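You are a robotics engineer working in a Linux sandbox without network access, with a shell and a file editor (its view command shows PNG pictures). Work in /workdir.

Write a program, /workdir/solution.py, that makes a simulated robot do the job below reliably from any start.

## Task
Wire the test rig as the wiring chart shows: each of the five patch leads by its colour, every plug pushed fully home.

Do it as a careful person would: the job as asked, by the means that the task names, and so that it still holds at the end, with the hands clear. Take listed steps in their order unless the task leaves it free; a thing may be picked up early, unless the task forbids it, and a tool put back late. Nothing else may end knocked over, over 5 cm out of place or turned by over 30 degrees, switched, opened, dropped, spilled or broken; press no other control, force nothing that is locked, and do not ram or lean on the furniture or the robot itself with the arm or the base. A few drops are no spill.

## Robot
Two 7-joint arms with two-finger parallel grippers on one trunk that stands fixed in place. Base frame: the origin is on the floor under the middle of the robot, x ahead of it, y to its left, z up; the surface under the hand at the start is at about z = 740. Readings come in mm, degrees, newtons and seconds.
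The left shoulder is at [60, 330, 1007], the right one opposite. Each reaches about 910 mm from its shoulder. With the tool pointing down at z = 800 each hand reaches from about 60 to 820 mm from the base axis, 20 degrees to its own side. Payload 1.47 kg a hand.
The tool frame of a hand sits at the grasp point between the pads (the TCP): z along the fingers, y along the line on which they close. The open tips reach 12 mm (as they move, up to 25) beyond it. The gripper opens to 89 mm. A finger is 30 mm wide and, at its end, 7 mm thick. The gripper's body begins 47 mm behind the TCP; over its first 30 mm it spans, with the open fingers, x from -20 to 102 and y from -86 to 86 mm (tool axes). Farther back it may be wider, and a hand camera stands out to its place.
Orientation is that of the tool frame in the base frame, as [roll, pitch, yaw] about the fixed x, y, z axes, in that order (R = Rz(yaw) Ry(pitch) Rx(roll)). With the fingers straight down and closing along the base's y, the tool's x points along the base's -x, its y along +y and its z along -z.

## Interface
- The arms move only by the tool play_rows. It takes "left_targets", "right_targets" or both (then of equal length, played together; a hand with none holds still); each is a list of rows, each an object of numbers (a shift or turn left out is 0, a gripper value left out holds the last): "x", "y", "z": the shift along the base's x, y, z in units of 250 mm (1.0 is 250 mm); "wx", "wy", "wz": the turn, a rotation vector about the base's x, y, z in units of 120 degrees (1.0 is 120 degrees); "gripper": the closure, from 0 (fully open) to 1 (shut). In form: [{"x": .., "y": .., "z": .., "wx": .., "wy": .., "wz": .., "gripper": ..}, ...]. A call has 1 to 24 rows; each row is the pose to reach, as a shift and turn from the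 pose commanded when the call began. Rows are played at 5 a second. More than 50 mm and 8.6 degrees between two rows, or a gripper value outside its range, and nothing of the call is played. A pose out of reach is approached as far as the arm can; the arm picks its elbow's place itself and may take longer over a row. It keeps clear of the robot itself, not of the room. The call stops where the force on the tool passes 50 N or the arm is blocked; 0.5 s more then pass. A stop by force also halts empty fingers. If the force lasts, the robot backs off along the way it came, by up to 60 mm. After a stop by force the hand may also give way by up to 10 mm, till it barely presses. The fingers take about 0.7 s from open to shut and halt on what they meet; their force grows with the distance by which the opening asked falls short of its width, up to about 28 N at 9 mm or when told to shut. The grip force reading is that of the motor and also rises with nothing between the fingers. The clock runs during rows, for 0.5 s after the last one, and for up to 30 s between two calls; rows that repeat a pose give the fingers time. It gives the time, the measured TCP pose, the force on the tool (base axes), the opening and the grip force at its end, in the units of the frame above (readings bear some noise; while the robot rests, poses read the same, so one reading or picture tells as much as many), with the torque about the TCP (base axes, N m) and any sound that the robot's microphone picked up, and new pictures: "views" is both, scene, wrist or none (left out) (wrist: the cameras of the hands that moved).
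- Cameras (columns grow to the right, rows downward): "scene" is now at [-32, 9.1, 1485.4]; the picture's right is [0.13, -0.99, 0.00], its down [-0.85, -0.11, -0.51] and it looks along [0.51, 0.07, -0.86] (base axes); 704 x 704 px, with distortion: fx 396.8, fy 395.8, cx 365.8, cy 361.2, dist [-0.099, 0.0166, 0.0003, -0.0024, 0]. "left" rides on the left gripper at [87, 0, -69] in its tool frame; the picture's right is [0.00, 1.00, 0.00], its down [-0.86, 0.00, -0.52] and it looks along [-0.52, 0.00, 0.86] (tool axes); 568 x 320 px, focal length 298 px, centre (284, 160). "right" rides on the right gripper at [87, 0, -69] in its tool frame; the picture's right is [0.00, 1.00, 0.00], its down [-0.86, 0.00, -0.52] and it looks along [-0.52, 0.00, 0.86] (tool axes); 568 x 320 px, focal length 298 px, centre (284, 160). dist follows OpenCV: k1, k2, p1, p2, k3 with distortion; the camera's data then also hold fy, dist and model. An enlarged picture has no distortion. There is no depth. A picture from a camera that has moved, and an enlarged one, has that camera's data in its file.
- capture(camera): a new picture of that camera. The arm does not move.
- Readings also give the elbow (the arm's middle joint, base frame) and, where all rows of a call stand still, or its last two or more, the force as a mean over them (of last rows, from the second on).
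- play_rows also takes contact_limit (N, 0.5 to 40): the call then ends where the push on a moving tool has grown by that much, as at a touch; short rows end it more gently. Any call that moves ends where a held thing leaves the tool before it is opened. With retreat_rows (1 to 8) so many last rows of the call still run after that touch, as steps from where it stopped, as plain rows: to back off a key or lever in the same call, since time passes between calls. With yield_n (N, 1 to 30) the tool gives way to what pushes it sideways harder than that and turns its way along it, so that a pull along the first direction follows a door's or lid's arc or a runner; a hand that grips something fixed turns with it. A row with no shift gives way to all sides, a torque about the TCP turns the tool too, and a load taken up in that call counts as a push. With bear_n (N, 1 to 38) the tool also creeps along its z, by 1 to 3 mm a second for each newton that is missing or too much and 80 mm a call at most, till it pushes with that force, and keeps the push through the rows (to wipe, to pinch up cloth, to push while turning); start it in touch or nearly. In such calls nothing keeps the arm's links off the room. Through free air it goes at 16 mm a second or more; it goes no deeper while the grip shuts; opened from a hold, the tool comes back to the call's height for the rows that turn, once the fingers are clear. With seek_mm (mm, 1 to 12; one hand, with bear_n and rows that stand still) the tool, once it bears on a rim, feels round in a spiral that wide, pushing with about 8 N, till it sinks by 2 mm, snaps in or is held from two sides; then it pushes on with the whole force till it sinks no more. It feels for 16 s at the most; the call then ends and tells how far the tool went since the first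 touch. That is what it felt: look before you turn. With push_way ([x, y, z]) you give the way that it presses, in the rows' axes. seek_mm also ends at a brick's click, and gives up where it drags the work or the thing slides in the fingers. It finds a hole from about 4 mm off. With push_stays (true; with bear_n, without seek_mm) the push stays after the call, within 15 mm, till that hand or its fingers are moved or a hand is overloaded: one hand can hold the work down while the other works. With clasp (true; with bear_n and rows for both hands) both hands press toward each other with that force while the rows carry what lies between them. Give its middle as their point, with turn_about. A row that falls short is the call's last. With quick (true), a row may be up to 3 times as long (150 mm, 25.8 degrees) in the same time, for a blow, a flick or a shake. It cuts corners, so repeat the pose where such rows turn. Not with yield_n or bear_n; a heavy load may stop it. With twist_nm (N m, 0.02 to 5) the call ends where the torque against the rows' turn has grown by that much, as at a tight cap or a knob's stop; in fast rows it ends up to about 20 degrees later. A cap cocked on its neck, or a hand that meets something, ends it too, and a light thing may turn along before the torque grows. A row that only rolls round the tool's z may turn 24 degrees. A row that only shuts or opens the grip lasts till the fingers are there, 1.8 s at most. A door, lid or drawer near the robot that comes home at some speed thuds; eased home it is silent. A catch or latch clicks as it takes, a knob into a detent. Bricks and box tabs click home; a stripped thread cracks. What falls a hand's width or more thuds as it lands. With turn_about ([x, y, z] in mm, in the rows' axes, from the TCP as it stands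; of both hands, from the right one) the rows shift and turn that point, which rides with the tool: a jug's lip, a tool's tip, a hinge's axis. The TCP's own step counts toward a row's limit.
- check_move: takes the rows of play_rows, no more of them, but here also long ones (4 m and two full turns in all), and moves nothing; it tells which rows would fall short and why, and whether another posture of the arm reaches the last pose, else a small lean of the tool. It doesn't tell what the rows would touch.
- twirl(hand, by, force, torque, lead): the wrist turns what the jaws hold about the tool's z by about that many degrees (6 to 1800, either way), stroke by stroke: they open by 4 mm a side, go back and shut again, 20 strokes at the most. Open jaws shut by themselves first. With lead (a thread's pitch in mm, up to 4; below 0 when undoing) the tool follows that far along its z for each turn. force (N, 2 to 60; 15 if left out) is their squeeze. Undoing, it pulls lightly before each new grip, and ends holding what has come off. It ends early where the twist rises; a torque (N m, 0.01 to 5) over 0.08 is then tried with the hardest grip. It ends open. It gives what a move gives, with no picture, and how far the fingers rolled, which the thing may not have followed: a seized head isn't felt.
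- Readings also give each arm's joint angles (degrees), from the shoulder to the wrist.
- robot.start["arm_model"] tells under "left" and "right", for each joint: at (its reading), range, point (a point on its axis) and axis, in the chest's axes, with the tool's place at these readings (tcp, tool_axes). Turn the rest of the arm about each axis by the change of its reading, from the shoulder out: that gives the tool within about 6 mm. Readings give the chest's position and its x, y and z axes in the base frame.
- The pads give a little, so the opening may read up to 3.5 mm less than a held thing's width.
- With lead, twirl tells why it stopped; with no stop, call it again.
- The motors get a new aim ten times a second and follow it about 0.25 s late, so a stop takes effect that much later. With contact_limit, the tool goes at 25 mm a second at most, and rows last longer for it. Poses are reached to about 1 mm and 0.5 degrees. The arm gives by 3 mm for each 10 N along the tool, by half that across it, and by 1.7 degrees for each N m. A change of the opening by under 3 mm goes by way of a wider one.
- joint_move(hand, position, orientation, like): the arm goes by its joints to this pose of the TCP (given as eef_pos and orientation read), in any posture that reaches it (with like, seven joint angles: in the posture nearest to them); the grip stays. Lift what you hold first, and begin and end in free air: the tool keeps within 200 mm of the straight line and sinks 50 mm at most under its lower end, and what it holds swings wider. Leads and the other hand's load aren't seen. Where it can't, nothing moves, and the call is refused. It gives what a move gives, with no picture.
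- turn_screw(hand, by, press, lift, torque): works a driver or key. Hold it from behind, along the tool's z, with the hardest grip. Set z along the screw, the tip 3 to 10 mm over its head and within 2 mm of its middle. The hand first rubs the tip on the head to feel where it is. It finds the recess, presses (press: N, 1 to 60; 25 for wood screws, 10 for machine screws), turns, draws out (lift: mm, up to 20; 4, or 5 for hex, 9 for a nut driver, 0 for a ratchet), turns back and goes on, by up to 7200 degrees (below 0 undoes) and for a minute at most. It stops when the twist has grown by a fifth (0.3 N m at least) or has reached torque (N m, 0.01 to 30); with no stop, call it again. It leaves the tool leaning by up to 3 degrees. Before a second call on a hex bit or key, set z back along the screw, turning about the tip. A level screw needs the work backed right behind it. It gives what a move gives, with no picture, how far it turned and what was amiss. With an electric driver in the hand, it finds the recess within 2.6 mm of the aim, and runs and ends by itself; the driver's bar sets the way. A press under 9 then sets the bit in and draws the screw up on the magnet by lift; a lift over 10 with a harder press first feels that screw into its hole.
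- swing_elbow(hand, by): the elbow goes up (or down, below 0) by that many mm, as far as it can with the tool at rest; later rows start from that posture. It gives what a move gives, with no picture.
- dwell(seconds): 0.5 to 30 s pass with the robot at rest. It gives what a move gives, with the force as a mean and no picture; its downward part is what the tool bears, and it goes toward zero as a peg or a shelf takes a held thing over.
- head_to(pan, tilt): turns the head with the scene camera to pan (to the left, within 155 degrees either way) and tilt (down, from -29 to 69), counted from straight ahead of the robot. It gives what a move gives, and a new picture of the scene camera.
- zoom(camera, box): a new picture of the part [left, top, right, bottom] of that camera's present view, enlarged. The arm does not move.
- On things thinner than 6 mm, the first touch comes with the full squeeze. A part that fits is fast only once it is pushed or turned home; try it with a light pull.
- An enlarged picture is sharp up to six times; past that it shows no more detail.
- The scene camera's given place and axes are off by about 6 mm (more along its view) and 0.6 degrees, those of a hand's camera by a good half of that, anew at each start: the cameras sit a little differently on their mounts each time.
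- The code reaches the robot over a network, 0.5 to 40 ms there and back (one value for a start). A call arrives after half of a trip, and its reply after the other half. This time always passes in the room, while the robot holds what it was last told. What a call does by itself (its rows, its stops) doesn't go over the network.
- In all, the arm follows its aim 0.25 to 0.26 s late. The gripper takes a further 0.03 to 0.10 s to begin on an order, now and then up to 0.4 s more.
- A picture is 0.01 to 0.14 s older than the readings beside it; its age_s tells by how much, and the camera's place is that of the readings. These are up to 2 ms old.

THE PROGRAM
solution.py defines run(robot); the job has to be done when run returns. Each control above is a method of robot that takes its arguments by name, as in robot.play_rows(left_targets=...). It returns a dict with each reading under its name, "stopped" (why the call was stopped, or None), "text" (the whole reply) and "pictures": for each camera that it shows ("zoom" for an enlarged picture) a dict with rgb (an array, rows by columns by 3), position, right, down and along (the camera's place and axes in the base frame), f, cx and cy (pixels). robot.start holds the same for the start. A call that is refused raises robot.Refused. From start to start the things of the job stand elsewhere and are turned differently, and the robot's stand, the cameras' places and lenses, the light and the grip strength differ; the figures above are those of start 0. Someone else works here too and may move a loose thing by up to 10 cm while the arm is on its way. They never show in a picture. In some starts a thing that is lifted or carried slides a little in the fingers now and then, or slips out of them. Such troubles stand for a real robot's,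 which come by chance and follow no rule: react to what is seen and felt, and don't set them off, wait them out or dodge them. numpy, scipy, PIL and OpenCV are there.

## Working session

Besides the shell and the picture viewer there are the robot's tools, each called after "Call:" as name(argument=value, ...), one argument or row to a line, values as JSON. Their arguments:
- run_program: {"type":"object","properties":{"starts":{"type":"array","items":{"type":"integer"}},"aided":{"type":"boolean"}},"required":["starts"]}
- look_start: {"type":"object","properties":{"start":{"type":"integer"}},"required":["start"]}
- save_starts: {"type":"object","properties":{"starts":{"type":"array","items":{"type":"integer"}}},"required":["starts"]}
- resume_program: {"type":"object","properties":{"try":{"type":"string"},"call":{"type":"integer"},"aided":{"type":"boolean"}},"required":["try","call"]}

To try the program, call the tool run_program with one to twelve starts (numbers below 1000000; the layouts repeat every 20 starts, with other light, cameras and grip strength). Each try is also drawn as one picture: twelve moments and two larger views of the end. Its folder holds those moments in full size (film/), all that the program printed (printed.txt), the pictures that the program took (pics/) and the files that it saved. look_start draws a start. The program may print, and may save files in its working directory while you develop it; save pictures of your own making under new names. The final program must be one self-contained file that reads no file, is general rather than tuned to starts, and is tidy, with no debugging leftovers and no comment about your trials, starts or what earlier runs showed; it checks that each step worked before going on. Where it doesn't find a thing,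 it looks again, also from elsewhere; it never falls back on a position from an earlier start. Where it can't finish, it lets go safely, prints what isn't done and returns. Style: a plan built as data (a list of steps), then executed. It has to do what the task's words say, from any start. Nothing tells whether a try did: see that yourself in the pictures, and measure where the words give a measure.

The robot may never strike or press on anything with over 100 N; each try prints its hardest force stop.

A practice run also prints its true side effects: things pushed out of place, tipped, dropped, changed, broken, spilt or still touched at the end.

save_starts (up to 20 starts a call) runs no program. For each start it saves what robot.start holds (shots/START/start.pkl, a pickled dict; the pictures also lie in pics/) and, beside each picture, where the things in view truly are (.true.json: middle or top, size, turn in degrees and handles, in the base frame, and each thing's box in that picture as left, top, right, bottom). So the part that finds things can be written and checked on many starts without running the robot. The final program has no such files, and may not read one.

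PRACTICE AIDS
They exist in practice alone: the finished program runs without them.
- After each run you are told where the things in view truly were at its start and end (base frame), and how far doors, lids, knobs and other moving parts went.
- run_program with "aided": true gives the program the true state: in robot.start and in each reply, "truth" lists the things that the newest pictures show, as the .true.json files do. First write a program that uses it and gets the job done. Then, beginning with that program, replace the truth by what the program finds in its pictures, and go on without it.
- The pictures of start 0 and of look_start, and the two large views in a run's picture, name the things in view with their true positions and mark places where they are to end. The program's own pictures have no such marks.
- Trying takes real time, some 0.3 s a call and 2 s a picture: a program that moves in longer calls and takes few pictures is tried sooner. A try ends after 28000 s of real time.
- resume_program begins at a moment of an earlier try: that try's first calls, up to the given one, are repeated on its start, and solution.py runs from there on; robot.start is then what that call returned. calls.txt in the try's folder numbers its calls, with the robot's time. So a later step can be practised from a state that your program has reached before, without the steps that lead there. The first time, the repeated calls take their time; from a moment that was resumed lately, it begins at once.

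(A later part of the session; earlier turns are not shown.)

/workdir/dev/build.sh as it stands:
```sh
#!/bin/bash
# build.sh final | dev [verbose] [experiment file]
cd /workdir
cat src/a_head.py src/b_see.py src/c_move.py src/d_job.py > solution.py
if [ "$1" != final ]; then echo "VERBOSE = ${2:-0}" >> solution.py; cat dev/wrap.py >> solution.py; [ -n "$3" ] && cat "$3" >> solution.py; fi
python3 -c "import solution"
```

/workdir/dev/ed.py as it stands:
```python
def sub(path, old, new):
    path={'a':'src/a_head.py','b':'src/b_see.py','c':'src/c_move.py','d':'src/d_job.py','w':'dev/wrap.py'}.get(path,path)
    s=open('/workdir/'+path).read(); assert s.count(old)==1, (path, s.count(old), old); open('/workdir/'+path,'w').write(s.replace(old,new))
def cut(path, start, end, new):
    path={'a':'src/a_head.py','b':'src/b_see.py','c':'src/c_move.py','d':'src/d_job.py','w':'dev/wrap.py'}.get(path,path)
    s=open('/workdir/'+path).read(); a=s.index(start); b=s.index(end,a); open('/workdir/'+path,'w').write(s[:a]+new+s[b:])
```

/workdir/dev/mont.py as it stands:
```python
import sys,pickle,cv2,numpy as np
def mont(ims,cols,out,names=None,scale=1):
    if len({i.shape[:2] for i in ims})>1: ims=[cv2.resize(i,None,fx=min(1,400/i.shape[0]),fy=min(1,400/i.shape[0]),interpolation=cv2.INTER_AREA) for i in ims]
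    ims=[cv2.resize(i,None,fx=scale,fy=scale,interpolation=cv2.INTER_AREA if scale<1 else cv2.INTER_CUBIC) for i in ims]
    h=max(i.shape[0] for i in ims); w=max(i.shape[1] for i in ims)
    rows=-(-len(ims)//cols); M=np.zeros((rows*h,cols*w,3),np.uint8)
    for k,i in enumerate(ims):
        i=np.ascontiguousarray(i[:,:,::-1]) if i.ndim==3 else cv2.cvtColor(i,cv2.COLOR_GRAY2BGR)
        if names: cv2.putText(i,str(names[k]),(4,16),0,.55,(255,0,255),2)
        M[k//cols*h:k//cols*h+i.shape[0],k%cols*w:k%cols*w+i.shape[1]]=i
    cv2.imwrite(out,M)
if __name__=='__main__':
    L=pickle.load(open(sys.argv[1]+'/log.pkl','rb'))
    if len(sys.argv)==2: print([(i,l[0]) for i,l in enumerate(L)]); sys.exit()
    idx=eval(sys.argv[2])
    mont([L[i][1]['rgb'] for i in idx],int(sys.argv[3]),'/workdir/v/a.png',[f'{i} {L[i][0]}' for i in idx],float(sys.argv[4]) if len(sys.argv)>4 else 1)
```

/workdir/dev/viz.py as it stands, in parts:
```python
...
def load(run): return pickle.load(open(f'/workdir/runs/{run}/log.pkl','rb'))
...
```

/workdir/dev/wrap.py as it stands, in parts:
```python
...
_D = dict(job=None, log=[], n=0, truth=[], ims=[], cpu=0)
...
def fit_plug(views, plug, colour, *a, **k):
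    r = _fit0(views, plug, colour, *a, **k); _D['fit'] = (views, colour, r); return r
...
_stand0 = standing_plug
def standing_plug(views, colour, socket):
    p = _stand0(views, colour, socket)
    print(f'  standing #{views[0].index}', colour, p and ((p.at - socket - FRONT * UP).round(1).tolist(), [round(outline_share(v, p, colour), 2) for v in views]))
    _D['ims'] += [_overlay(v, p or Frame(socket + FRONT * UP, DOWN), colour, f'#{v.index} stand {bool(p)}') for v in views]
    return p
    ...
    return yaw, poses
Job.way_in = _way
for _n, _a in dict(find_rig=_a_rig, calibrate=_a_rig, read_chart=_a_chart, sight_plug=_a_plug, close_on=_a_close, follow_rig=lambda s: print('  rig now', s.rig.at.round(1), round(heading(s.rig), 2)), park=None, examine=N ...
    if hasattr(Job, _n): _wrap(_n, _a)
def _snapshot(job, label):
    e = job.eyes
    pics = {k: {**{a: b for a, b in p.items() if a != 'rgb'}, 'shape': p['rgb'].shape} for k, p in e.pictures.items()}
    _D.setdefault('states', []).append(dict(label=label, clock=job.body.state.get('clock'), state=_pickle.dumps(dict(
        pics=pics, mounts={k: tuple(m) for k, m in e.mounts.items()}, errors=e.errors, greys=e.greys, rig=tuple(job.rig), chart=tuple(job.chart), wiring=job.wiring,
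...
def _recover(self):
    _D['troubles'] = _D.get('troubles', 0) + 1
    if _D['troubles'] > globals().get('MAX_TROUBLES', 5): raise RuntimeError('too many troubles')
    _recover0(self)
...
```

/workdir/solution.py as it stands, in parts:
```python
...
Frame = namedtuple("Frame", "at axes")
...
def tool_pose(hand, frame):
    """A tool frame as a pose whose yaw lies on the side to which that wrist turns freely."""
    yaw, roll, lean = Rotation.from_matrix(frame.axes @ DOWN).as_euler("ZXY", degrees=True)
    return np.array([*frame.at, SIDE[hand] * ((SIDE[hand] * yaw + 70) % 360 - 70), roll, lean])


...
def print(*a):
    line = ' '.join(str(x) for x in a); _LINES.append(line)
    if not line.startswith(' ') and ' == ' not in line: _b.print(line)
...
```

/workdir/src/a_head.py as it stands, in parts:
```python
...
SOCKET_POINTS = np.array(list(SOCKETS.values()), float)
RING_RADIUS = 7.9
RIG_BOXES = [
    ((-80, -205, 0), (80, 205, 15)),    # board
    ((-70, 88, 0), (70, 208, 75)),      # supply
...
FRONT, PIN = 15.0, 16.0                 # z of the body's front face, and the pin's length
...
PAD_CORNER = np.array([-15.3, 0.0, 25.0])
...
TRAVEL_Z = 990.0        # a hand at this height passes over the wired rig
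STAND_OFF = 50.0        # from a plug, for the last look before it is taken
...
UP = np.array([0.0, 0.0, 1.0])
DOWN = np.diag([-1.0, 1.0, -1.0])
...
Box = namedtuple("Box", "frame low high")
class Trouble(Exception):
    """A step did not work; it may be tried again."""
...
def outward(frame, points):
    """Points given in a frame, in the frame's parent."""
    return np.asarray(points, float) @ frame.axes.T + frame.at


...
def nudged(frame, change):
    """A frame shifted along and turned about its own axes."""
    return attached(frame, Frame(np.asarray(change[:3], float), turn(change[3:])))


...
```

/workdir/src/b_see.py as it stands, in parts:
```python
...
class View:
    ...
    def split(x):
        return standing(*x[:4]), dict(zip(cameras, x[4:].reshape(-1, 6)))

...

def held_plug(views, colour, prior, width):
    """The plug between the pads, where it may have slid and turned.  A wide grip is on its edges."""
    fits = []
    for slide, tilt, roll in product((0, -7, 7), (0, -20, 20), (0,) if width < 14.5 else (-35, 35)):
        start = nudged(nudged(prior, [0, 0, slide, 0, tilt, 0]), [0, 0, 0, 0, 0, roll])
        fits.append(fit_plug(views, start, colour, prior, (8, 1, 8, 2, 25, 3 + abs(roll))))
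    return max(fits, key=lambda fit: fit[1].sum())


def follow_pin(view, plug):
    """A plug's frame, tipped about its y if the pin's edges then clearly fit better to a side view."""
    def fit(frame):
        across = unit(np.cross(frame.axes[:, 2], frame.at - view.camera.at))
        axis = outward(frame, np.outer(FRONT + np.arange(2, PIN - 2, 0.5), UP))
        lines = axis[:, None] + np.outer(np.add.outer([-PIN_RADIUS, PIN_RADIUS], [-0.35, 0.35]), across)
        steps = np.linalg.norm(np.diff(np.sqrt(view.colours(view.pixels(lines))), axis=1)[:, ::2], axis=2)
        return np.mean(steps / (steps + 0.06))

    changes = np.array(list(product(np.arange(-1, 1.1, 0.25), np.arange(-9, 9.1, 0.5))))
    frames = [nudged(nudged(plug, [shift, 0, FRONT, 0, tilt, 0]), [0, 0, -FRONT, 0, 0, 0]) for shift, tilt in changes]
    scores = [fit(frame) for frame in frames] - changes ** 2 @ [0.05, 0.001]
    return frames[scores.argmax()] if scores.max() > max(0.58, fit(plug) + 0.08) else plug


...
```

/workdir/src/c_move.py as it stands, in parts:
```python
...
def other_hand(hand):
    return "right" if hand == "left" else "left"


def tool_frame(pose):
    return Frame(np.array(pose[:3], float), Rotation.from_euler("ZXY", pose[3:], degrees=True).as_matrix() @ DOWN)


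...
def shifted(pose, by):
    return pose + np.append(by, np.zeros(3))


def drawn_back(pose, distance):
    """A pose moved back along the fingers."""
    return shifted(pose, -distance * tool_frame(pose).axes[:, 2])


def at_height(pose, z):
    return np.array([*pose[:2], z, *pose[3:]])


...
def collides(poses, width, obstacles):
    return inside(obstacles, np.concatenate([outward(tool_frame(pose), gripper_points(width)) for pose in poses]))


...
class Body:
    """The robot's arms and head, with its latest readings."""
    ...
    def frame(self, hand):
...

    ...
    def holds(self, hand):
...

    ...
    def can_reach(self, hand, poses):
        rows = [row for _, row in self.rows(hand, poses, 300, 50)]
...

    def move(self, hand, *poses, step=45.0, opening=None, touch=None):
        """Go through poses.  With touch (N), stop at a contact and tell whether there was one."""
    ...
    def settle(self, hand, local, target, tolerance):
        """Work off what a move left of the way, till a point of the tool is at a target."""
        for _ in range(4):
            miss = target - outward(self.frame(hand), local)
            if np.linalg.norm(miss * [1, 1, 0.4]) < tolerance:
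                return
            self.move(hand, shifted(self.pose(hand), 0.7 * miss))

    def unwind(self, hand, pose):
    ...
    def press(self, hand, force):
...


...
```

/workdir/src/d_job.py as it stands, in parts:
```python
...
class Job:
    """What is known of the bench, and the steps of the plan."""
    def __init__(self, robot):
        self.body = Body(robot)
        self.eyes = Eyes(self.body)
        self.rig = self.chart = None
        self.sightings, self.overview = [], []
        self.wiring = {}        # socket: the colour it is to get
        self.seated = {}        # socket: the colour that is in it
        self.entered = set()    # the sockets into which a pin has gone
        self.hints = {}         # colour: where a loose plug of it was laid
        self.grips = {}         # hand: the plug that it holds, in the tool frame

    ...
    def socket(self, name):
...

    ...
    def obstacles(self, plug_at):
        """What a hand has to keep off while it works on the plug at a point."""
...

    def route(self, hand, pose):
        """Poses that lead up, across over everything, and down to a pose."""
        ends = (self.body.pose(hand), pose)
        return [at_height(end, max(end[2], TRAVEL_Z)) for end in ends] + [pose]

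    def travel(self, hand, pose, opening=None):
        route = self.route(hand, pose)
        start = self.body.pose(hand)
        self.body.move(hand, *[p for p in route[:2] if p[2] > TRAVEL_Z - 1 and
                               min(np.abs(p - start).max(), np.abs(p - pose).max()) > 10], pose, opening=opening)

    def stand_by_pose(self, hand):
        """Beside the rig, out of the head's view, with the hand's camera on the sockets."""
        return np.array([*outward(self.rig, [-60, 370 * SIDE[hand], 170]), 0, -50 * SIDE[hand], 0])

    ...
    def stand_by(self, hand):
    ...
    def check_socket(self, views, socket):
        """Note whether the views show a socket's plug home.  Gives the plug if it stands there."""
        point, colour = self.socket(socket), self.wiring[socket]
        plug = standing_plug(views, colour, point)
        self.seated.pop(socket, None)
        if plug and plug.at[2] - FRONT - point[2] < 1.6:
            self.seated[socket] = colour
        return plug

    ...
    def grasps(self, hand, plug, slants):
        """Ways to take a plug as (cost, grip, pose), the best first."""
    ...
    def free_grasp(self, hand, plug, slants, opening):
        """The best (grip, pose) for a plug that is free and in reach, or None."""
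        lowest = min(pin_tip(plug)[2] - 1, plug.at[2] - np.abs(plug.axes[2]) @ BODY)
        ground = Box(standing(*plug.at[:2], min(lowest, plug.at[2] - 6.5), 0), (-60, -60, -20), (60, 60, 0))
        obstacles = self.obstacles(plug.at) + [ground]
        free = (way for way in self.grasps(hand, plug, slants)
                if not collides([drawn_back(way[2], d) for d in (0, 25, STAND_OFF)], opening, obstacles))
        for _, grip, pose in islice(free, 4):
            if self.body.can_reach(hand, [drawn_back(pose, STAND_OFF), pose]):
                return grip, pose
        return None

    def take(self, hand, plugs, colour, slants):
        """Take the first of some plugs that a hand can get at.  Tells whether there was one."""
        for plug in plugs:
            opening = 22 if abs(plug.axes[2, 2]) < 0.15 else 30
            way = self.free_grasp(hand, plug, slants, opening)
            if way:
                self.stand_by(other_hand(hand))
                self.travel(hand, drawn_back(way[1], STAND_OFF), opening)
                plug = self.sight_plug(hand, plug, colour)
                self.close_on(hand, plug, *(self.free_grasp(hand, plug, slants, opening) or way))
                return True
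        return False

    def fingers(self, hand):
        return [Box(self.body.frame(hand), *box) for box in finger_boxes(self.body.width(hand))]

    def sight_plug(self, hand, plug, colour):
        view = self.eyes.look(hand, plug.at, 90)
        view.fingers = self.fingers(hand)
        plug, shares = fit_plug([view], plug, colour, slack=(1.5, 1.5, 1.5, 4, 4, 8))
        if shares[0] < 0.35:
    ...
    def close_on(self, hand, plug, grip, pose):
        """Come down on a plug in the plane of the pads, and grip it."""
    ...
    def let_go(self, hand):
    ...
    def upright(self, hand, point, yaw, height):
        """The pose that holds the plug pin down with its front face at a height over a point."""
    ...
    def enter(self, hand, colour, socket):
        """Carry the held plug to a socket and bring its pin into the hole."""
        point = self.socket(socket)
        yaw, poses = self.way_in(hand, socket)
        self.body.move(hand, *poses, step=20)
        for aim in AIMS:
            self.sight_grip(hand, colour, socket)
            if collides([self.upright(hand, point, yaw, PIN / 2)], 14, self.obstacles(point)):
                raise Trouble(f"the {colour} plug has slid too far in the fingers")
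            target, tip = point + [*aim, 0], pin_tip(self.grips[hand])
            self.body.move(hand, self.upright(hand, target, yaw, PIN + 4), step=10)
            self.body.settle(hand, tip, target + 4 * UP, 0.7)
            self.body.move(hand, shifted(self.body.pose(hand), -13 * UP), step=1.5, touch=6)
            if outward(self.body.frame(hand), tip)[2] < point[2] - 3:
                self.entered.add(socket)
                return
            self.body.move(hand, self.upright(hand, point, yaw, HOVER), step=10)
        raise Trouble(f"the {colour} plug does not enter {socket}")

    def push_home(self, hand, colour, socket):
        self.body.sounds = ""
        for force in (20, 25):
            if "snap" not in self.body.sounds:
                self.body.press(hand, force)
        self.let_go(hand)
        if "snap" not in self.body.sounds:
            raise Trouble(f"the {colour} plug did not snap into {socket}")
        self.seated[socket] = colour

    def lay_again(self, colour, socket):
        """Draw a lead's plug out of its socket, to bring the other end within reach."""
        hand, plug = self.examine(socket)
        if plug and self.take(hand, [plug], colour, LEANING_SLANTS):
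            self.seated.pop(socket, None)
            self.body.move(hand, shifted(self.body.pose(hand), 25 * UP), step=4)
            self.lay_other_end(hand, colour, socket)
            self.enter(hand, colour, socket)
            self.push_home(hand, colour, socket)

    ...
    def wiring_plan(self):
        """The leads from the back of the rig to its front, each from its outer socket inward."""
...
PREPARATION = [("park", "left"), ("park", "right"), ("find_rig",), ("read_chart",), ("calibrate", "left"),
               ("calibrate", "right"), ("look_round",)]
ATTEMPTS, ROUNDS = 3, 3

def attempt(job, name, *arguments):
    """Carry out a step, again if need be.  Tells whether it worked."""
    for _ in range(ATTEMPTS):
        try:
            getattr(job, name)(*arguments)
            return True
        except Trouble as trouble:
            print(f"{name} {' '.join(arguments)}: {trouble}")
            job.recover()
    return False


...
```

```bash
cd /workdir; python3 - <<'P'
import pickle,glob,numpy as np,sys
sys.path.insert(0,'.')
import solution as S
R=[]
for d in sorted(glob.glob('runs/01[678]_*')):
    for s in pickle.load(open(d+'/states.pkl','rb')):
        if s['label'][0]=='closed':
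            h=s['label'][1]; st=pickle.loads(s['state']); b=st['body']; q=np.array(b[h+'_joint angles'])
            f=S.Frame(np.array(b[h+'_eef_pos']),S.Rotation.from_euler('xyz',b[h+'_orientation'],degrees=True).as_matrix())
            lo=np.array([-175,-116,-175,-3,-175,-95,-175]);hi=np.array([175,118,175,181,175,178,175])
            R.append((round(min((q-lo).min(),(hi-q).min()),1),d[5:],s['label'],S.tool_pose(h,f).round().tolist(),q.round().tolist(),b[h+'_width']))
for r in sorted(R)[:30]: print(*r)
print(len(R))
P
```

```text
-1.3 018_start115 ('closed', 'right', 'blue') [342.0, -50.0, 786.0, -2.0, 16.0, 15.0] [48.0, 9.0, -11.0, 141.0, 39.0, 39.0, -176.0] 13.4
-0.8 018_start104 ('closed', 'right', 'yellow') [342.0, -38.0, 779.0, 5.0, 9.0, 35.0] [50.0, 28.0, -18.0, 116.0, 32.0, 71.0, -176.0] 13.2
-0.4 017_start109 ('closed', 'left', 'green') [321.0, 15.0, 778.0, 18.0, -18.0, 25.0] [70.0, 15.0, -31.0, 138.0, 59.0, 46.0, -175.0] 13.2
-0.2 017_start103 ('closed', 'right', 'blue') [349.0, -42.0, 784.0, -0.0, 16.0, 15.0] [40.0, 11.0, -3.0, 138.0, 37.0, 39.0, -175.0] 13.3
-0.2 018_start108 ('closed', 'left', 'black') [274.0, 115.0, 772.0, 13.0, -0.0, 41.0] [82.0, 28.0, -55.0, 135.0, 47.0, 76.0, -175.0] 30.2
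1.0 016_start27 ('closed', 'left', 'green') [359.0, 236.0, 770.0, 9.0, -0.0, 62.0] [11.0, 40.0, -5.0, 107.0, 16.0, 95.0, -174.0] 13.3
1.0 018_start104 ('closed', 'left', 'black') [298.0, 107.0, 779.0, 11.0, 0.0, 40.0] [78.0, 29.0, -52.0, 130.0, 44.0, 78.0, -174.0] 13.2
1.0 018_start108 ('closed', 'left', 'black') [277.0, 114.0, 773.0, 13.0, 0.0, 40.0] [81.0, 27.0, -54.0, 135.0, 46.0, 75.0, -174.0] 29.9
1.0 018_start120 ('closed', 'right', 'blue') [348.0, 15.0, 784.0, -1.0, 16.0, 21.0] [60.0, 20.0, -20.0, 126.0, 44.0, 51.0, -174.0] 13.1
1.9 016_start42 ('closed', 'right', 'yellow') [348.0, -212.0, 772.0, -5.0, 0.0, 66.0] [13.0, 43.0, -3.0, 104.0, 16.0, 98.0, -173.0] 13.0
3.5 018_start115 ('closed', 'left', 'black') [294.0, 56.0, 780.0, 12.0, -0.0, 41.0] [84.0, 34.0, -54.0, 125.0, 51.0, 82.0, -172.0] 12.9
5.7 018_start119 ('closed', 'left', 'green') [296.0, 60.0, 784.0, -9.0, -24.0, 4.0] [126.0, -20.0, -90.0, 159.0, 16.0, 14.0, -169.0] 14.1
6.1 016_start27 ('closed', 'right', 'blue') [302.0, -117.0, 787.0, 0.0, 22.0, 14.0] [109.0, -19.0, -84.0, 158.0, 14.0, 29.0, -169.0] 13.1
6.1 017_start103 ('closed', 'left', 'black') [354.0, 33.0, 784.0, 16.0, -15.0, 19.0] [64.0, 13.0, -26.0, 138.0, 49.0, 41.0, -169.0] 13.3
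6.3 018_start111 ('closed', 'left', 'red') [280.0, 134.0, 783.0, 21.0, -30.0, 13.0] [92.0, -30.0, -74.0, 175.0, 19.0, 6.0, -163.0] 13.4
6.5 018_start119 ('closed', 'right', 'blue') [287.0, -55.0, 784.0, 4.0, 24.0, 10.0] [130.0, -18.0, -92.0, 157.0, 20.0, 20.0, -168.0] 13.4
7.4 016_start27 ('closed', 'left', 'red') [288.0, 52.0, 784.0, -4.0, -28.0, 9.0] [128.0, -25.0, -93.0, 159.0, 16.0, 14.0, -168.0] 13.1
7.5 018_start104 ('closed', 'left', 'black') [366.0, 111.0, 774.0, 10.0, -10.0, 5.0] [80.0, 7.0, -45.0, 149.0, 36.0, 28.0, -168.0] 13.8
7.5 018_start106 ('closed', 'left', 'black') [300.0, 39.0, 788.0, -11.0, -21.0, -4.0] [134.0, -13.0, -88.0, 160.0, 22.0, 6.0, -168.0] 13.1
7.5 018_start112 ('closed', 'left', 'red') [290.0, 127.0, 784.0, 22.0, -28.0, 10.0] [96.0, -28.0, -72.0, 174.0, 24.0, 3.0, -162.0] 13.2
8.5 018_start120 ('closed', 'right', 'yellow') [342.0, -24.0, 778.0, -2.0, 27.0, 30.0] [-23.0, 34.0, 55.0, 132.0, 14.0, 43.0, -166.0] 13.2
8.9 018_start118 ('closed', 'right', 'yellow') [309.0, -80.0, 785.0, -14.0, 8.0, 27.0] [64.0, 10.0, -31.0, 141.0, 39.0, 52.0, -166.0] 12.8
9.1 018_start112 ('closed', 'right', 'blue') [307.0, -72.0, 788.0, 19.0, 15.0, 4.0] [127.0, -14.0, -90.0, 154.0, 3.0, 25.0, -166.0] 13.1
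9.4 018_start118 ('closed', 'left', 'green') [279.0, 15.0, 778.0, 16.0, -26.0, 20.0] [146.0, -23.0, -102.0, 155.0, 40.0, 12.0, -166.0] 13.1
9.6 018_start111 ('closed', 'right', 'blue') [287.0, -46.0, 785.0, 7.0, 31.0, 7.0] [128.0, -30.0, -96.0, 160.0, 7.0, 11.0, -165.0] 13.0
9.9 016_start42 ('closed', 'left', 'red') [277.0, 253.0, 784.0, 6.0, -28.0, 9.0] [59.0, -50.0, -86.0, 171.0, -40.0, 40.0, -156.0] 13.2
10.0 018_start104 ('closed', 'right', 'green') [368.0, 24.0, 778.0, 50.0, -36.0, 21.0] [96.0, 47.0, -41.0, 101.0, -2.0, 70.0, -165.0] 13.3
10.2 018_start106 ('closed', 'left', 'red') [278.0, 93.0, 782.0, -7.0, -28.0, 9.0] [112.0, -29.0, -88.0, 163.0, -0.0, 19.0, -165.0] 12.9
10.2 018_start106 ('closed', 'right', 'blue') [296.0, -72.0, 784.0, 14.0, 31.0, 0.0] [119.0, -32.0, -95.0, 163.0, -8.0, 10.0, -165.0] 13.2
11.0 018_start110 ('closed', 'left', 'red') [291.0, 65.0, 785.0, 13.0, -14.0, 15.0] [74.0, -0.0, -32.0, 153.0, 42.0, 31.0, -164.0] 13.3
197
```

```bash
cd /workdir; cat dev/t20.py; cat dev/viz.py; python3 dev/mont.py runs/018_start110 "[43,44,45,46]" 2 1.2
```

```text
import viz,sys
from viz import *
def cases(run):
    L=load(run)
    for i in range(len(L)-1):
        c,p,s,m=L[i]
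        if c=='scene' or not m['grips'].get(c): continue
        if L[i+1][0]!=other_hand(c) or not 6<s[c+'_width']<20: continue
        hand=c; tool=toolf(s,hand); prior=attached(tool,Frame(*m['grips'][hand]))
        T=[t for t in L[i+1][3]['truth'] if 'banana' in t['name']]
        tr=min(T,key=lambda t:np.linalg.norm(t['centre']-prior.at)); colour=tr['name'].split()[0]
        vs=[V(L,i,hand),V(L,i+1,hand)]
        point=m['point']-38*UP
        for view in vs:
            ring=ring_centre(view,point,4)
            if ring is not None: view.camera=view.camera._replace(at=view.camera.at+point-ring)
        yield i,vs,colour,prior,s[hand+'_width'],tr,tool
if __name__=='__main__':
  ims=[]
  for i,vs,colour,prior,w,tr,tool in cases(sys.argv[1]):
    if i not in eval(sys.argv[2]): continue
    p,sh=held_plug(vs,colour,prior,w)
    print(i,colour,'w',w,desc(p),sh.round(2),'true',tr.get('centre'),tr.get('tilt'),'tip',pin_tip(p).round(1))
    ims+=[overlay(v,p,colour,f'{i}',size=380,mm=34) for v in vs]
  mont(ims,4,'v/a.png')
import sys,pickle,time; sys.path.insert(0,'/workdir/dev')
from mont import mont
for f in ('src/a_head','src/b_see','src/c_move','src/d_job'): exec(open(f'/workdir/{f}.py').read(),globals())
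_w=open('/workdir/dev/wrap.py').read(); exec(_w[:_w.index('_call0 =')],globals())
desc,overlay=_desc,_overlay
def load(run): return pickle.load(open(f'/workdir/runs/{run}/log.pkl','rb'))
def toolf(s,h): return Frame(np.array(s[h+'_eef_pos']),Rotation.from_euler('xyz',s[h+'_orientation'],degrees=True).as_matrix())
def V(L,i,hand=None):
    c,p,s,m=L[i]; v=View(p,m['error'],m['grey']); v.index=i
    if hand: v.fingers=[Box(toolf(s,hand),*b) for b in finger_boxes(s[hand+'_width'])]
    return v
```

View /workdir/v/a.png

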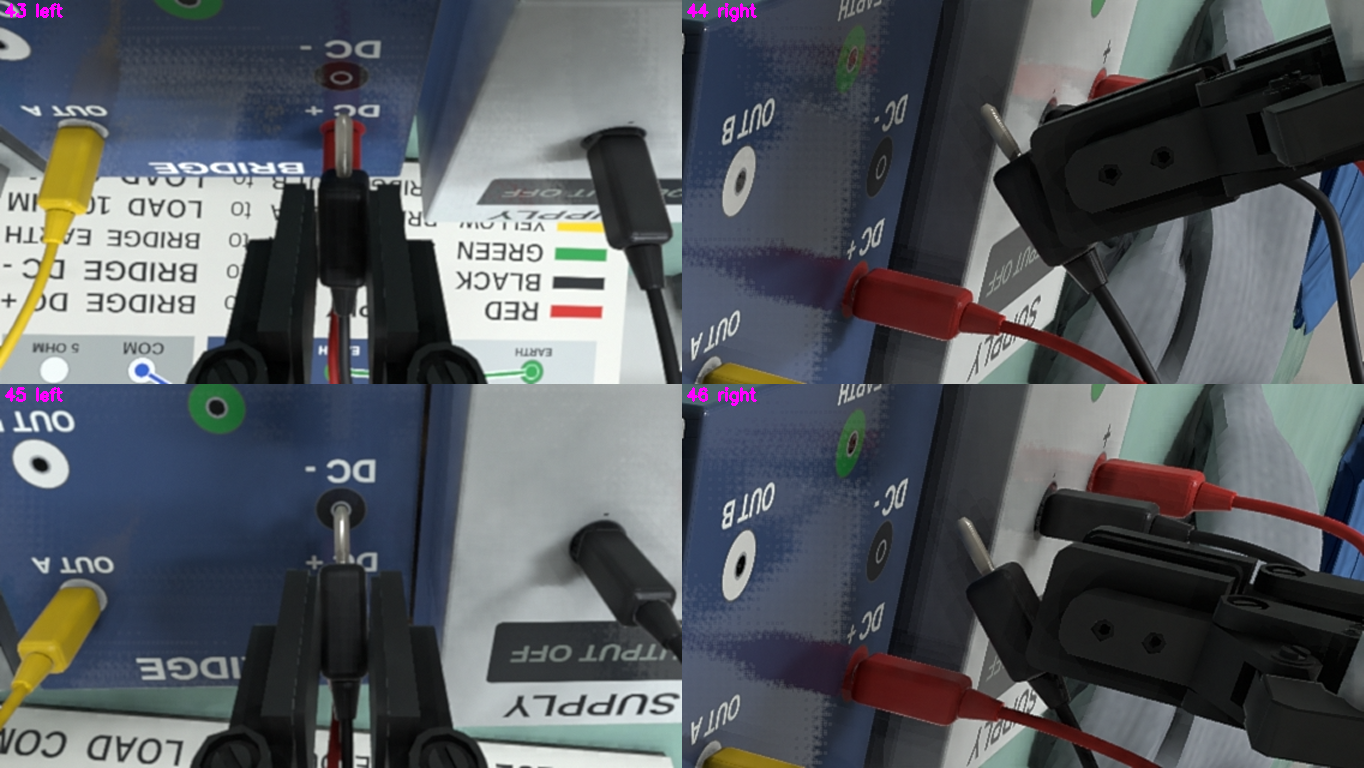

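```bash
cd /workdir/dev; python3 - <<'P'
from ed import *
# standing plug: rolls, blind only for a ring of the plug's colour
cut('b','def standing_plug(','def held_plug(','''def standing_plug(views, colour, socket, ring_colour):
    """The plug of a colour that stands in the socket at a point, or None."""
    home = Frame(socket + FRONT * UP, DOWN)
    for view in views:
        view.blind = [Box(Frame(socket, np.eye(3)), (-9, -9, 0), (9, 9, 2))] if colour == ring_colour else []
    fits = [fit_plug(views, nudged(home, [0, 0, -rise, 0, 0, roll]), colour, home, (0.5, 0.5, 10, 1, 1, 60), (3, 2, 1))
            for rise, roll in product((0, 5, 10), (0, 22, 45, -22))]
    plug, shares = max(fits, key=lambda fit: fit[1].sum())
    return plug if shares.sum() > 0.9 else None


''')
cut('b','def held_plug(','def follow_pin(','''def held_plug(views, colour, prior, width):
    """The plug between the pads, where it may have slid and turned.  A wide grip is on its edges."""
    fits = []
    for tilts in ((0, -20, 20), (-42, 42)):
        for slide, tilt, roll in product((0, -7, 7), tilts, (0,) if width < 14.5 else (-35, 35)):
            start = nudged(nudged(prior, [0, 0, slide, 0, tilt, 0]), [0, 0, 0, 0, 0, roll])
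            fits.append(fit_plug(views, start, colour, prior, (8, 1, 8, 2, 25 + abs(tilt), 3 + abs(roll))))
        plug, shares = max(fits, key=lambda fit: fit[1].sum())
        if shares.min() > 0.75:
            break
    return plug, shares


''')
sub('a','RING_RADIUS = 7.9\n','RING_RADIUS = 7.9\nRING_COLOURS = {"+": "red", "-": "black", "EARTH": "green"}     # by the last word of a socket\'s name\n')
sub('d','plug = standing_plug(views, colour, point)','plug = standing_plug(views, colour, point, RING_COLOURS.get(socket.split()[-1]))')
sub('d','point[2] < 1.6:','point[2] < 1.7:')
sub('w','''def standing_plug(views, colour, socket):
    p = _stand0(views, colour, socket)''','''def standing_plug(views, colour, socket, ring):
    p = _stand0(views, colour, socket, ring)''')
sub('w',"globals().get('MAX_TROUBLES', 5)","globals().get('MAX_TROUBLES', 25)")
P
cd ..; python3 dev/t20.py 018_start110 "[33,43,45,53]"; python3 dev/t20.py 018_start119 "[33,64,86,88]"; python3 dev/t20.py 018_start108 "[82]"; sed -n '/grip #82/,/after/p' runs/018_start108/dev.txt | cut -c1-200;  sed -n '/grip #64/,/after/p' runs/018_start119/dev.txt | cut -c1-200
```

```text
33 red w 13.3 c[440.7, -11.9, 837.7] psi 0 tilt 34.9 roll -1 [0.88 0.96] true [440.0, -12.0, 838.0] 35 tip [424.7 -11.9 814.8]
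43 black w 13.1 c[407.6, -10.6, 837.8] psi -0 tilt 45.5 roll -1 [0.81 0.86] true [407.0, -11.0, 838.0] 46 tip [387.6 -10.5 818.1]
45 black w 13.1 c[404.0, -9.9, 841.1] psi 180 tilt 33.7 roll 0 [0.98 0.25] true [416.0, -12.0, 832.0] 50 tip [419.6  -9.9 817.8]
53 black w 13.5 c[409.4, -11.2, 841.4] psi -6 tilt 8.6 roll -4 [0.92 0.95] true [409.0, -12.0, 841.0] 8 tip [405.2 -10.8 813.7]
33 red w 13.1 c[436.2, 35.7, 836.7] psi -1 tilt 42.0 roll -1 [0.77 0.95] true [435.0, 36.0, 836.0] 42 tip [417.5  36.1 815.9]
64 black w 13.6 c[397.6, 35.2, 842.5] psi -33 tilt 1.0 roll -29 [0.95 0.9 ] true [397.0, 35.0, 842.0] 1 tip [397.2  35.5 814.5]
86 green w 13.3 c[367.8, -1.9, 836.4] psi 31 tilt 6.4 roll 30 [0.7  0.74] true [367.0, -4.0, 836.0] 10 tip [365.1  -3.5 808.6]
88 green w 13.3 c[363.7, -2.3, 840.0] psi 80 tilt 2.5 roll -10 [0.83 0.75] true [363.0, -3.0, 839.0] 4 tip [363.5  -3.5 812. ]
82 green w 18.4 c[415.9, 59.0, 840.8] psi -166 tilt 10.6 roll -16 [0.88 0.79] true [416.0, 58.0, 840.0] 10 tip [421.   60.3 813.3]
  grip #82 c[415.9, 59.0, 840.8] psi -166 tilt 10.6 roll 14 [0.55 0.56] true [([416.0, 58.0, 840.0], -49.0, 10)] held [-2.   1.3 30.2] slant 46.1 anchors [[0.0, 0.0, 0.0], [-0.1, 0.2, 0.0]]
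   settled 1 [0.4 0.5 0.5]
   probe False [ 1.7  0.  -7.9]
    568.1 l n8 [390.3, 56.2, 826.6, 1.0, -2.6, -44.8] F [-1.77, 2.26, 13.02] w 18.2 19.8 q [47, 1, 0, 150, -98, 31, -40] el 1301 heard: snap
  after BRIDGE EARTH [410.4  56.8 795.4] [([409.0, 192.0, 827.0], -74.0, 0), ([411.0, 56.0, 807.0], -57.0, 1)]
  grip #64 c[397.6, 35.2, 842.5] psi -33 tilt 1.0 roll -30 [0.95 0.9 ] true [([397.0, 35.0, 842.0], 0.0, 1)] held [-2.3  0.2 26.6] slant 44.4 anchors [[-0.3, 0.2, -0.0], [-0.1, -0.0, 0.0]]
   settled 0 [ 0.2 -0.6  0. ]
    434.6 l n9 [380.1, 31.4, 843.6, -0.8, -0.5, -45.9] F [-0.7, -0.2, 0.3] w 13.6 22.8 q [71, 0, -18, 148, -91, 34, -47] el 1301 stopped in row 6 (left hand): touch
   probe True [ 1.7 -2.5  0.2]
  grip #66 c[399.3, 33.8, 840.3] psi -1 tilt 0.1 roll 0 [0.98 0.95] true [([399.0, 34.0, 840.0], 0.0, 0)] held [-2.2  0.2 26.6] slant 44.5 anchors [[0.0, -0.0, -0.0], [-0.1, 0.0, -0.0]]
   settled 1 [0.  0.2 1.1]
   probe False [ 0.2 -0.5 -7.2]
    443.7 l n8 [378.5, 33.3, 827.2, -0.5, -0.6, -46.3] F [-3.53, 4.14, 14.51] w 13.6 22.8 q [70, 3, -17, 148, -94, 34, -42] el 1301 heard: snap
  after BRIDGE DC - [399.3  33.6 795.6] [([401.0, 109.0, 827.0], -91.0, 0), ([399.0, 33.0, 807.0], 0.0, 0)]
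```

```bash
cd /workdir/dev; python3 - <<'P'
from ed import *
cut('d','    def push_home(','    def lay_again(','''    def push_home(self, hand, colour, socket):
        """Push till the plug has snapped in with the fingers still clear of the panel."""
        self.body.sounds = ""
        for force in (20, 20, 25, 25):
            self.body.press(hand, force)
            clearance = outward(self.body.frame(hand), PAD_CORNER)[2] - self.socket(socket)[2]
            if "snap" in self.body.sounds and clearance > 0.8:
                self.seated[socket] = colour
            if socket in self.seated or not self.body.holds(hand):
                break
            self.body.grip(hand, 24)
            self.body.move(hand, shifted(self.body.pose(hand), np.clip(7 - clearance, 0, 6) * UP))
            self.body.grip(hand, 0)
        self.let_go(hand)
        if socket not in self.seated:
            raise Trouble(f"the {colour} plug was not felt to go home in {socket}")

''')
sub('d','''            if collides([self.upright(hand, point, yaw, PIN / 2)], 14, self.obstacles(point)):
''','''            half_in = self.upright(hand, point, yaw, PIN / 2)
            if half_in[5] > -8 or collides([half_in], 14, self.obstacles(point)):
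''')
cut('d','''        free = (way for way in self.grasps''','''    def fingers(self''','''        free = (way for way in self.grasps(hand, plug, slants)
                if all(np.abs(way[2] - missed).max() > 10 for missed in self.missed)
                and not collides([drawn_back(way[2], d) for d in (0, 25, STAND_OFF)], opening, obstacles))
        for _, grip, pose in islice(free, 4):
            if self.body.can_reach(hand, [*self.route(hand, drawn_back(pose, STAND_OFF)), pose]):
                return grip, pose
        return None

    def take(self, hand, plugs, colour, slants):
        """Take the first of some plugs that a hand can get at.  Tells whether there was one."""
        for plug in plugs:
            opening = 22 if abs(plug.axes[2, 2]) < 0.15 else 30
            way = self.free_grasp(hand, plug, slants, opening)
            if way:
                try:
                    self.stand_by(other_hand(hand))
                    self.travel(hand, drawn_back(way[1], STAND_OFF), opening)
                    plug = self.sight_plug(hand, plug, colour)
                    way = self.free_grasp(hand, plug, slants, opening) or way
                    self.close_on(hand, plug, *way)
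                except Trouble:
                    self.missed.append(way[1])
                    raise
                return True
        return False

''')
cut('d','    def route(self','    def stand_by_pose','''    def route(self, hand, pose):
        """Poses that lead to a pose: straight if it is near, else up, across over everything, and down."""
        start = self.body.pose(hand)
        tops = [at_height(end, TRAVEL_Z) for end in (start, pose) if end[2] < TRAVEL_Z - 10]
        return [pose] if np.abs(pose - start).max() < 25 else [*tops, pose]

    def travel(self, hand, pose, opening=None):
        self.body.move(hand, *self.route(hand, pose), opening=opening)

''')
sub('d','''        self.grips = {} ''','''        self.missed = []        # the poses at which taking a plug has failed
        self.grips = {} ''')
sub('d','ATTEMPTS, ROUNDS = 3, 3','ATTEMPTS, ROUNDS = 7, 3')
sub('d','except Trouble as trouble:','except (Trouble, ValueError, cv2.error) as trouble:')
sub('c','''                return
            self.move(hand, shifted(self.pose(hand), 0.7 * miss))''','''                return
            if np.linalg.norm(miss) > 10:
                raise Trouble(f"the {hand} hand strays from its way")
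            self.move(hand, shifted(self.pose(hand), 0.7 * miss))''')
P
grep -n "route(" ../src/*.py
```

```text
../src/d_job.py:37:    def route(self, hand, pose):
../src/d_job.py:44:        self.body.move(hand, *self.route(hand, pose), opening=opening)
../src/d_job.py:262:            if self.body.can_reach(hand, [*self.route(hand, drawn_back(pose, STAND_OFF)), pose]):
```

```bash
cd /workdir/dev; python3 - <<'P'
from ed import *
sub('d','''            clearance = outward(self.body.frame(hand), PAD_CORNER)[2] - self.socket(socket)[2]
''','''            clearance = outward(self.body.frame(hand), PAD_CORNER * [-1, 1, 1])[2] - self.socket(socket)[2]
''')
sub('w','''Job.way_in = _way
''','''Job.way_in = _way
_press0 = Body.press
def _press(self, hand, force):
    _press0(self, hand, force); z = outward(self.frame(hand), PAD_CORNER * [-1, 1, 1])[2] - _D['job'].socket(_D['step'][2])[2]
    print('   pressed', force, 'clearance', round(z, 1), 'snap' in self.sounds)
Body.press = _press
''')
P
cat > e6.py <<'P'
def experiment(robot):
    job = Job(robot)
    for step in PREPARATION: attempt(job, *step)
    plan = job.wiring_plan()
    attempt(job, *plan[0])
    attempt(job, 'lay_again', *plan[0][1:])
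    attempt(job, *plan[1])
    attempt(job, *plan[2])
    attempt(job, 'lay_again', *plan[2][1:])
    attempt(job, *plan[3])
    attempt(job, *plan[4])
    attempt(job, 'lay_again', *plan[4][1:])
    attempt(job, *plan[5])
    attempt(job, 'inspect')
P
cd ..; python3 - <<'P'
import sys; sys.path.insert(0,'.')
exec(open('src/a_head.py').read()); exec(open('src/c_move.py').read())
print(outward(tool_frame([0,0,0,0,0,-30]),[PAD_CORNER,PAD_CORNER*[-1,1,1]]))
P
dev/build.sh dev 0 dev/e6.py
```

```text
[[ 25.75018868   0.         -14.00063509]
 [ -0.75018868   0.         -29.30063509]]
```

Call:
run_program(
  starts=[121],
  aided=true,
)

```text
start 121: the program ran to its end; ended at 700 s after 518 calls; force stops 0; side effects: none; picture: runs/021_start121/film.png
truly, at the start (base frame, mm): red patch lead middle [407.0, 428.0, 748.0]; red banana plug middle [301.0, 442.0, 751.0], turned -86.0 degrees; red banana plug middle [303.0, 402.0, 751.0], turned -87.0 degrees; black patch lead middle [411.0, 352.0, 748.0]; black banana plug middle [305.0, 366.0, 751.0], turned -86.0 degrees; black banana plug middle [308.0, 326.0, 751.0], turned -87.0 degrees; green patch lead middle [416.0, 276.0, 748.0]; green banana plug middle [310.0, 290.0, 751.0], turned -86.0 degrees; green banana plug middle [312.0, 250.0, 751.0], turned -87.0 degrees; yellow patch lead middle [434.0, -299.0, 748.0]; yellow banana plug middle [334.0, -264.0, 751.0], turned -98.0 degrees; yellow banana plug middle [328.0, -303.0, 751.0], turned -99.0 degrees; blue patch lead middle [423.0, -374.0, 748.0]; blue banana plug middle [322.0, -339.0, 751.0], turned -98.0 degrees; blue banana plug middle [317.0, -378.0, 751.0], turned -99.0 degrees; test rig middle [420.0, -10.0, 783.0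], turned -90.0 degrees
truly, at the end (base frame, mm): red patch lead middle [430.0, 116.0, 855.0]; red banana plug middle [442.0, 38.0, 807.0], turned 180.0 degrees; red banana plug middle [408.0, 162.0, 827.0], turned -74.0 degrees; black patch lead middle [438.0, 67.0, 860.0]; black banana plug middle [407.0, 38.0, 807.0], turned 98.0 degrees; black banana plug middle [408.0, 114.0, 827.0], turned -90.0 degrees; green patch lead middle [416.0, 276.0, 748.0]; green banana plug middle [310.0, 290.0, 751.0], turned -86.0 degrees; green banana plug middle [312.0, 250.0, 751.0], turned -87.0 degrees; yellow patch lead middle [469.0, -129.0, 871.0]; yellow banana plug middle [442.0, -54.0, 807.0], turned 179.0 degrees; yellow banana plug middle [410.0, -174.0, 807.0], turned -105.0 degrees; blue patch lead middle [423.0, -374.0, 748.0]; blue banana plug middle [322.0, -339.0, 751.0], turned -98.0 degrees; blue banana plug middle [317.0, -378.0, 751.0], turned -99.0 degrees; white banana plug middle [311.0, -414.0, 751.0], turned -98.0 degrees
lay_again red SUPPLY +: the red plug was not felt to go home in SUPPLY +
connect red BRIDGE DC +: no loose red plug was within reach
connect red BRIDGE DC +: the red plug has to be laid down afresh
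connect black SUPPLY -: the black plug was not felt to go home in SUPPLY -
connect black BRIDGE DC -: the plug left the fingers
calls 457 pictures 93 cpu 85
```

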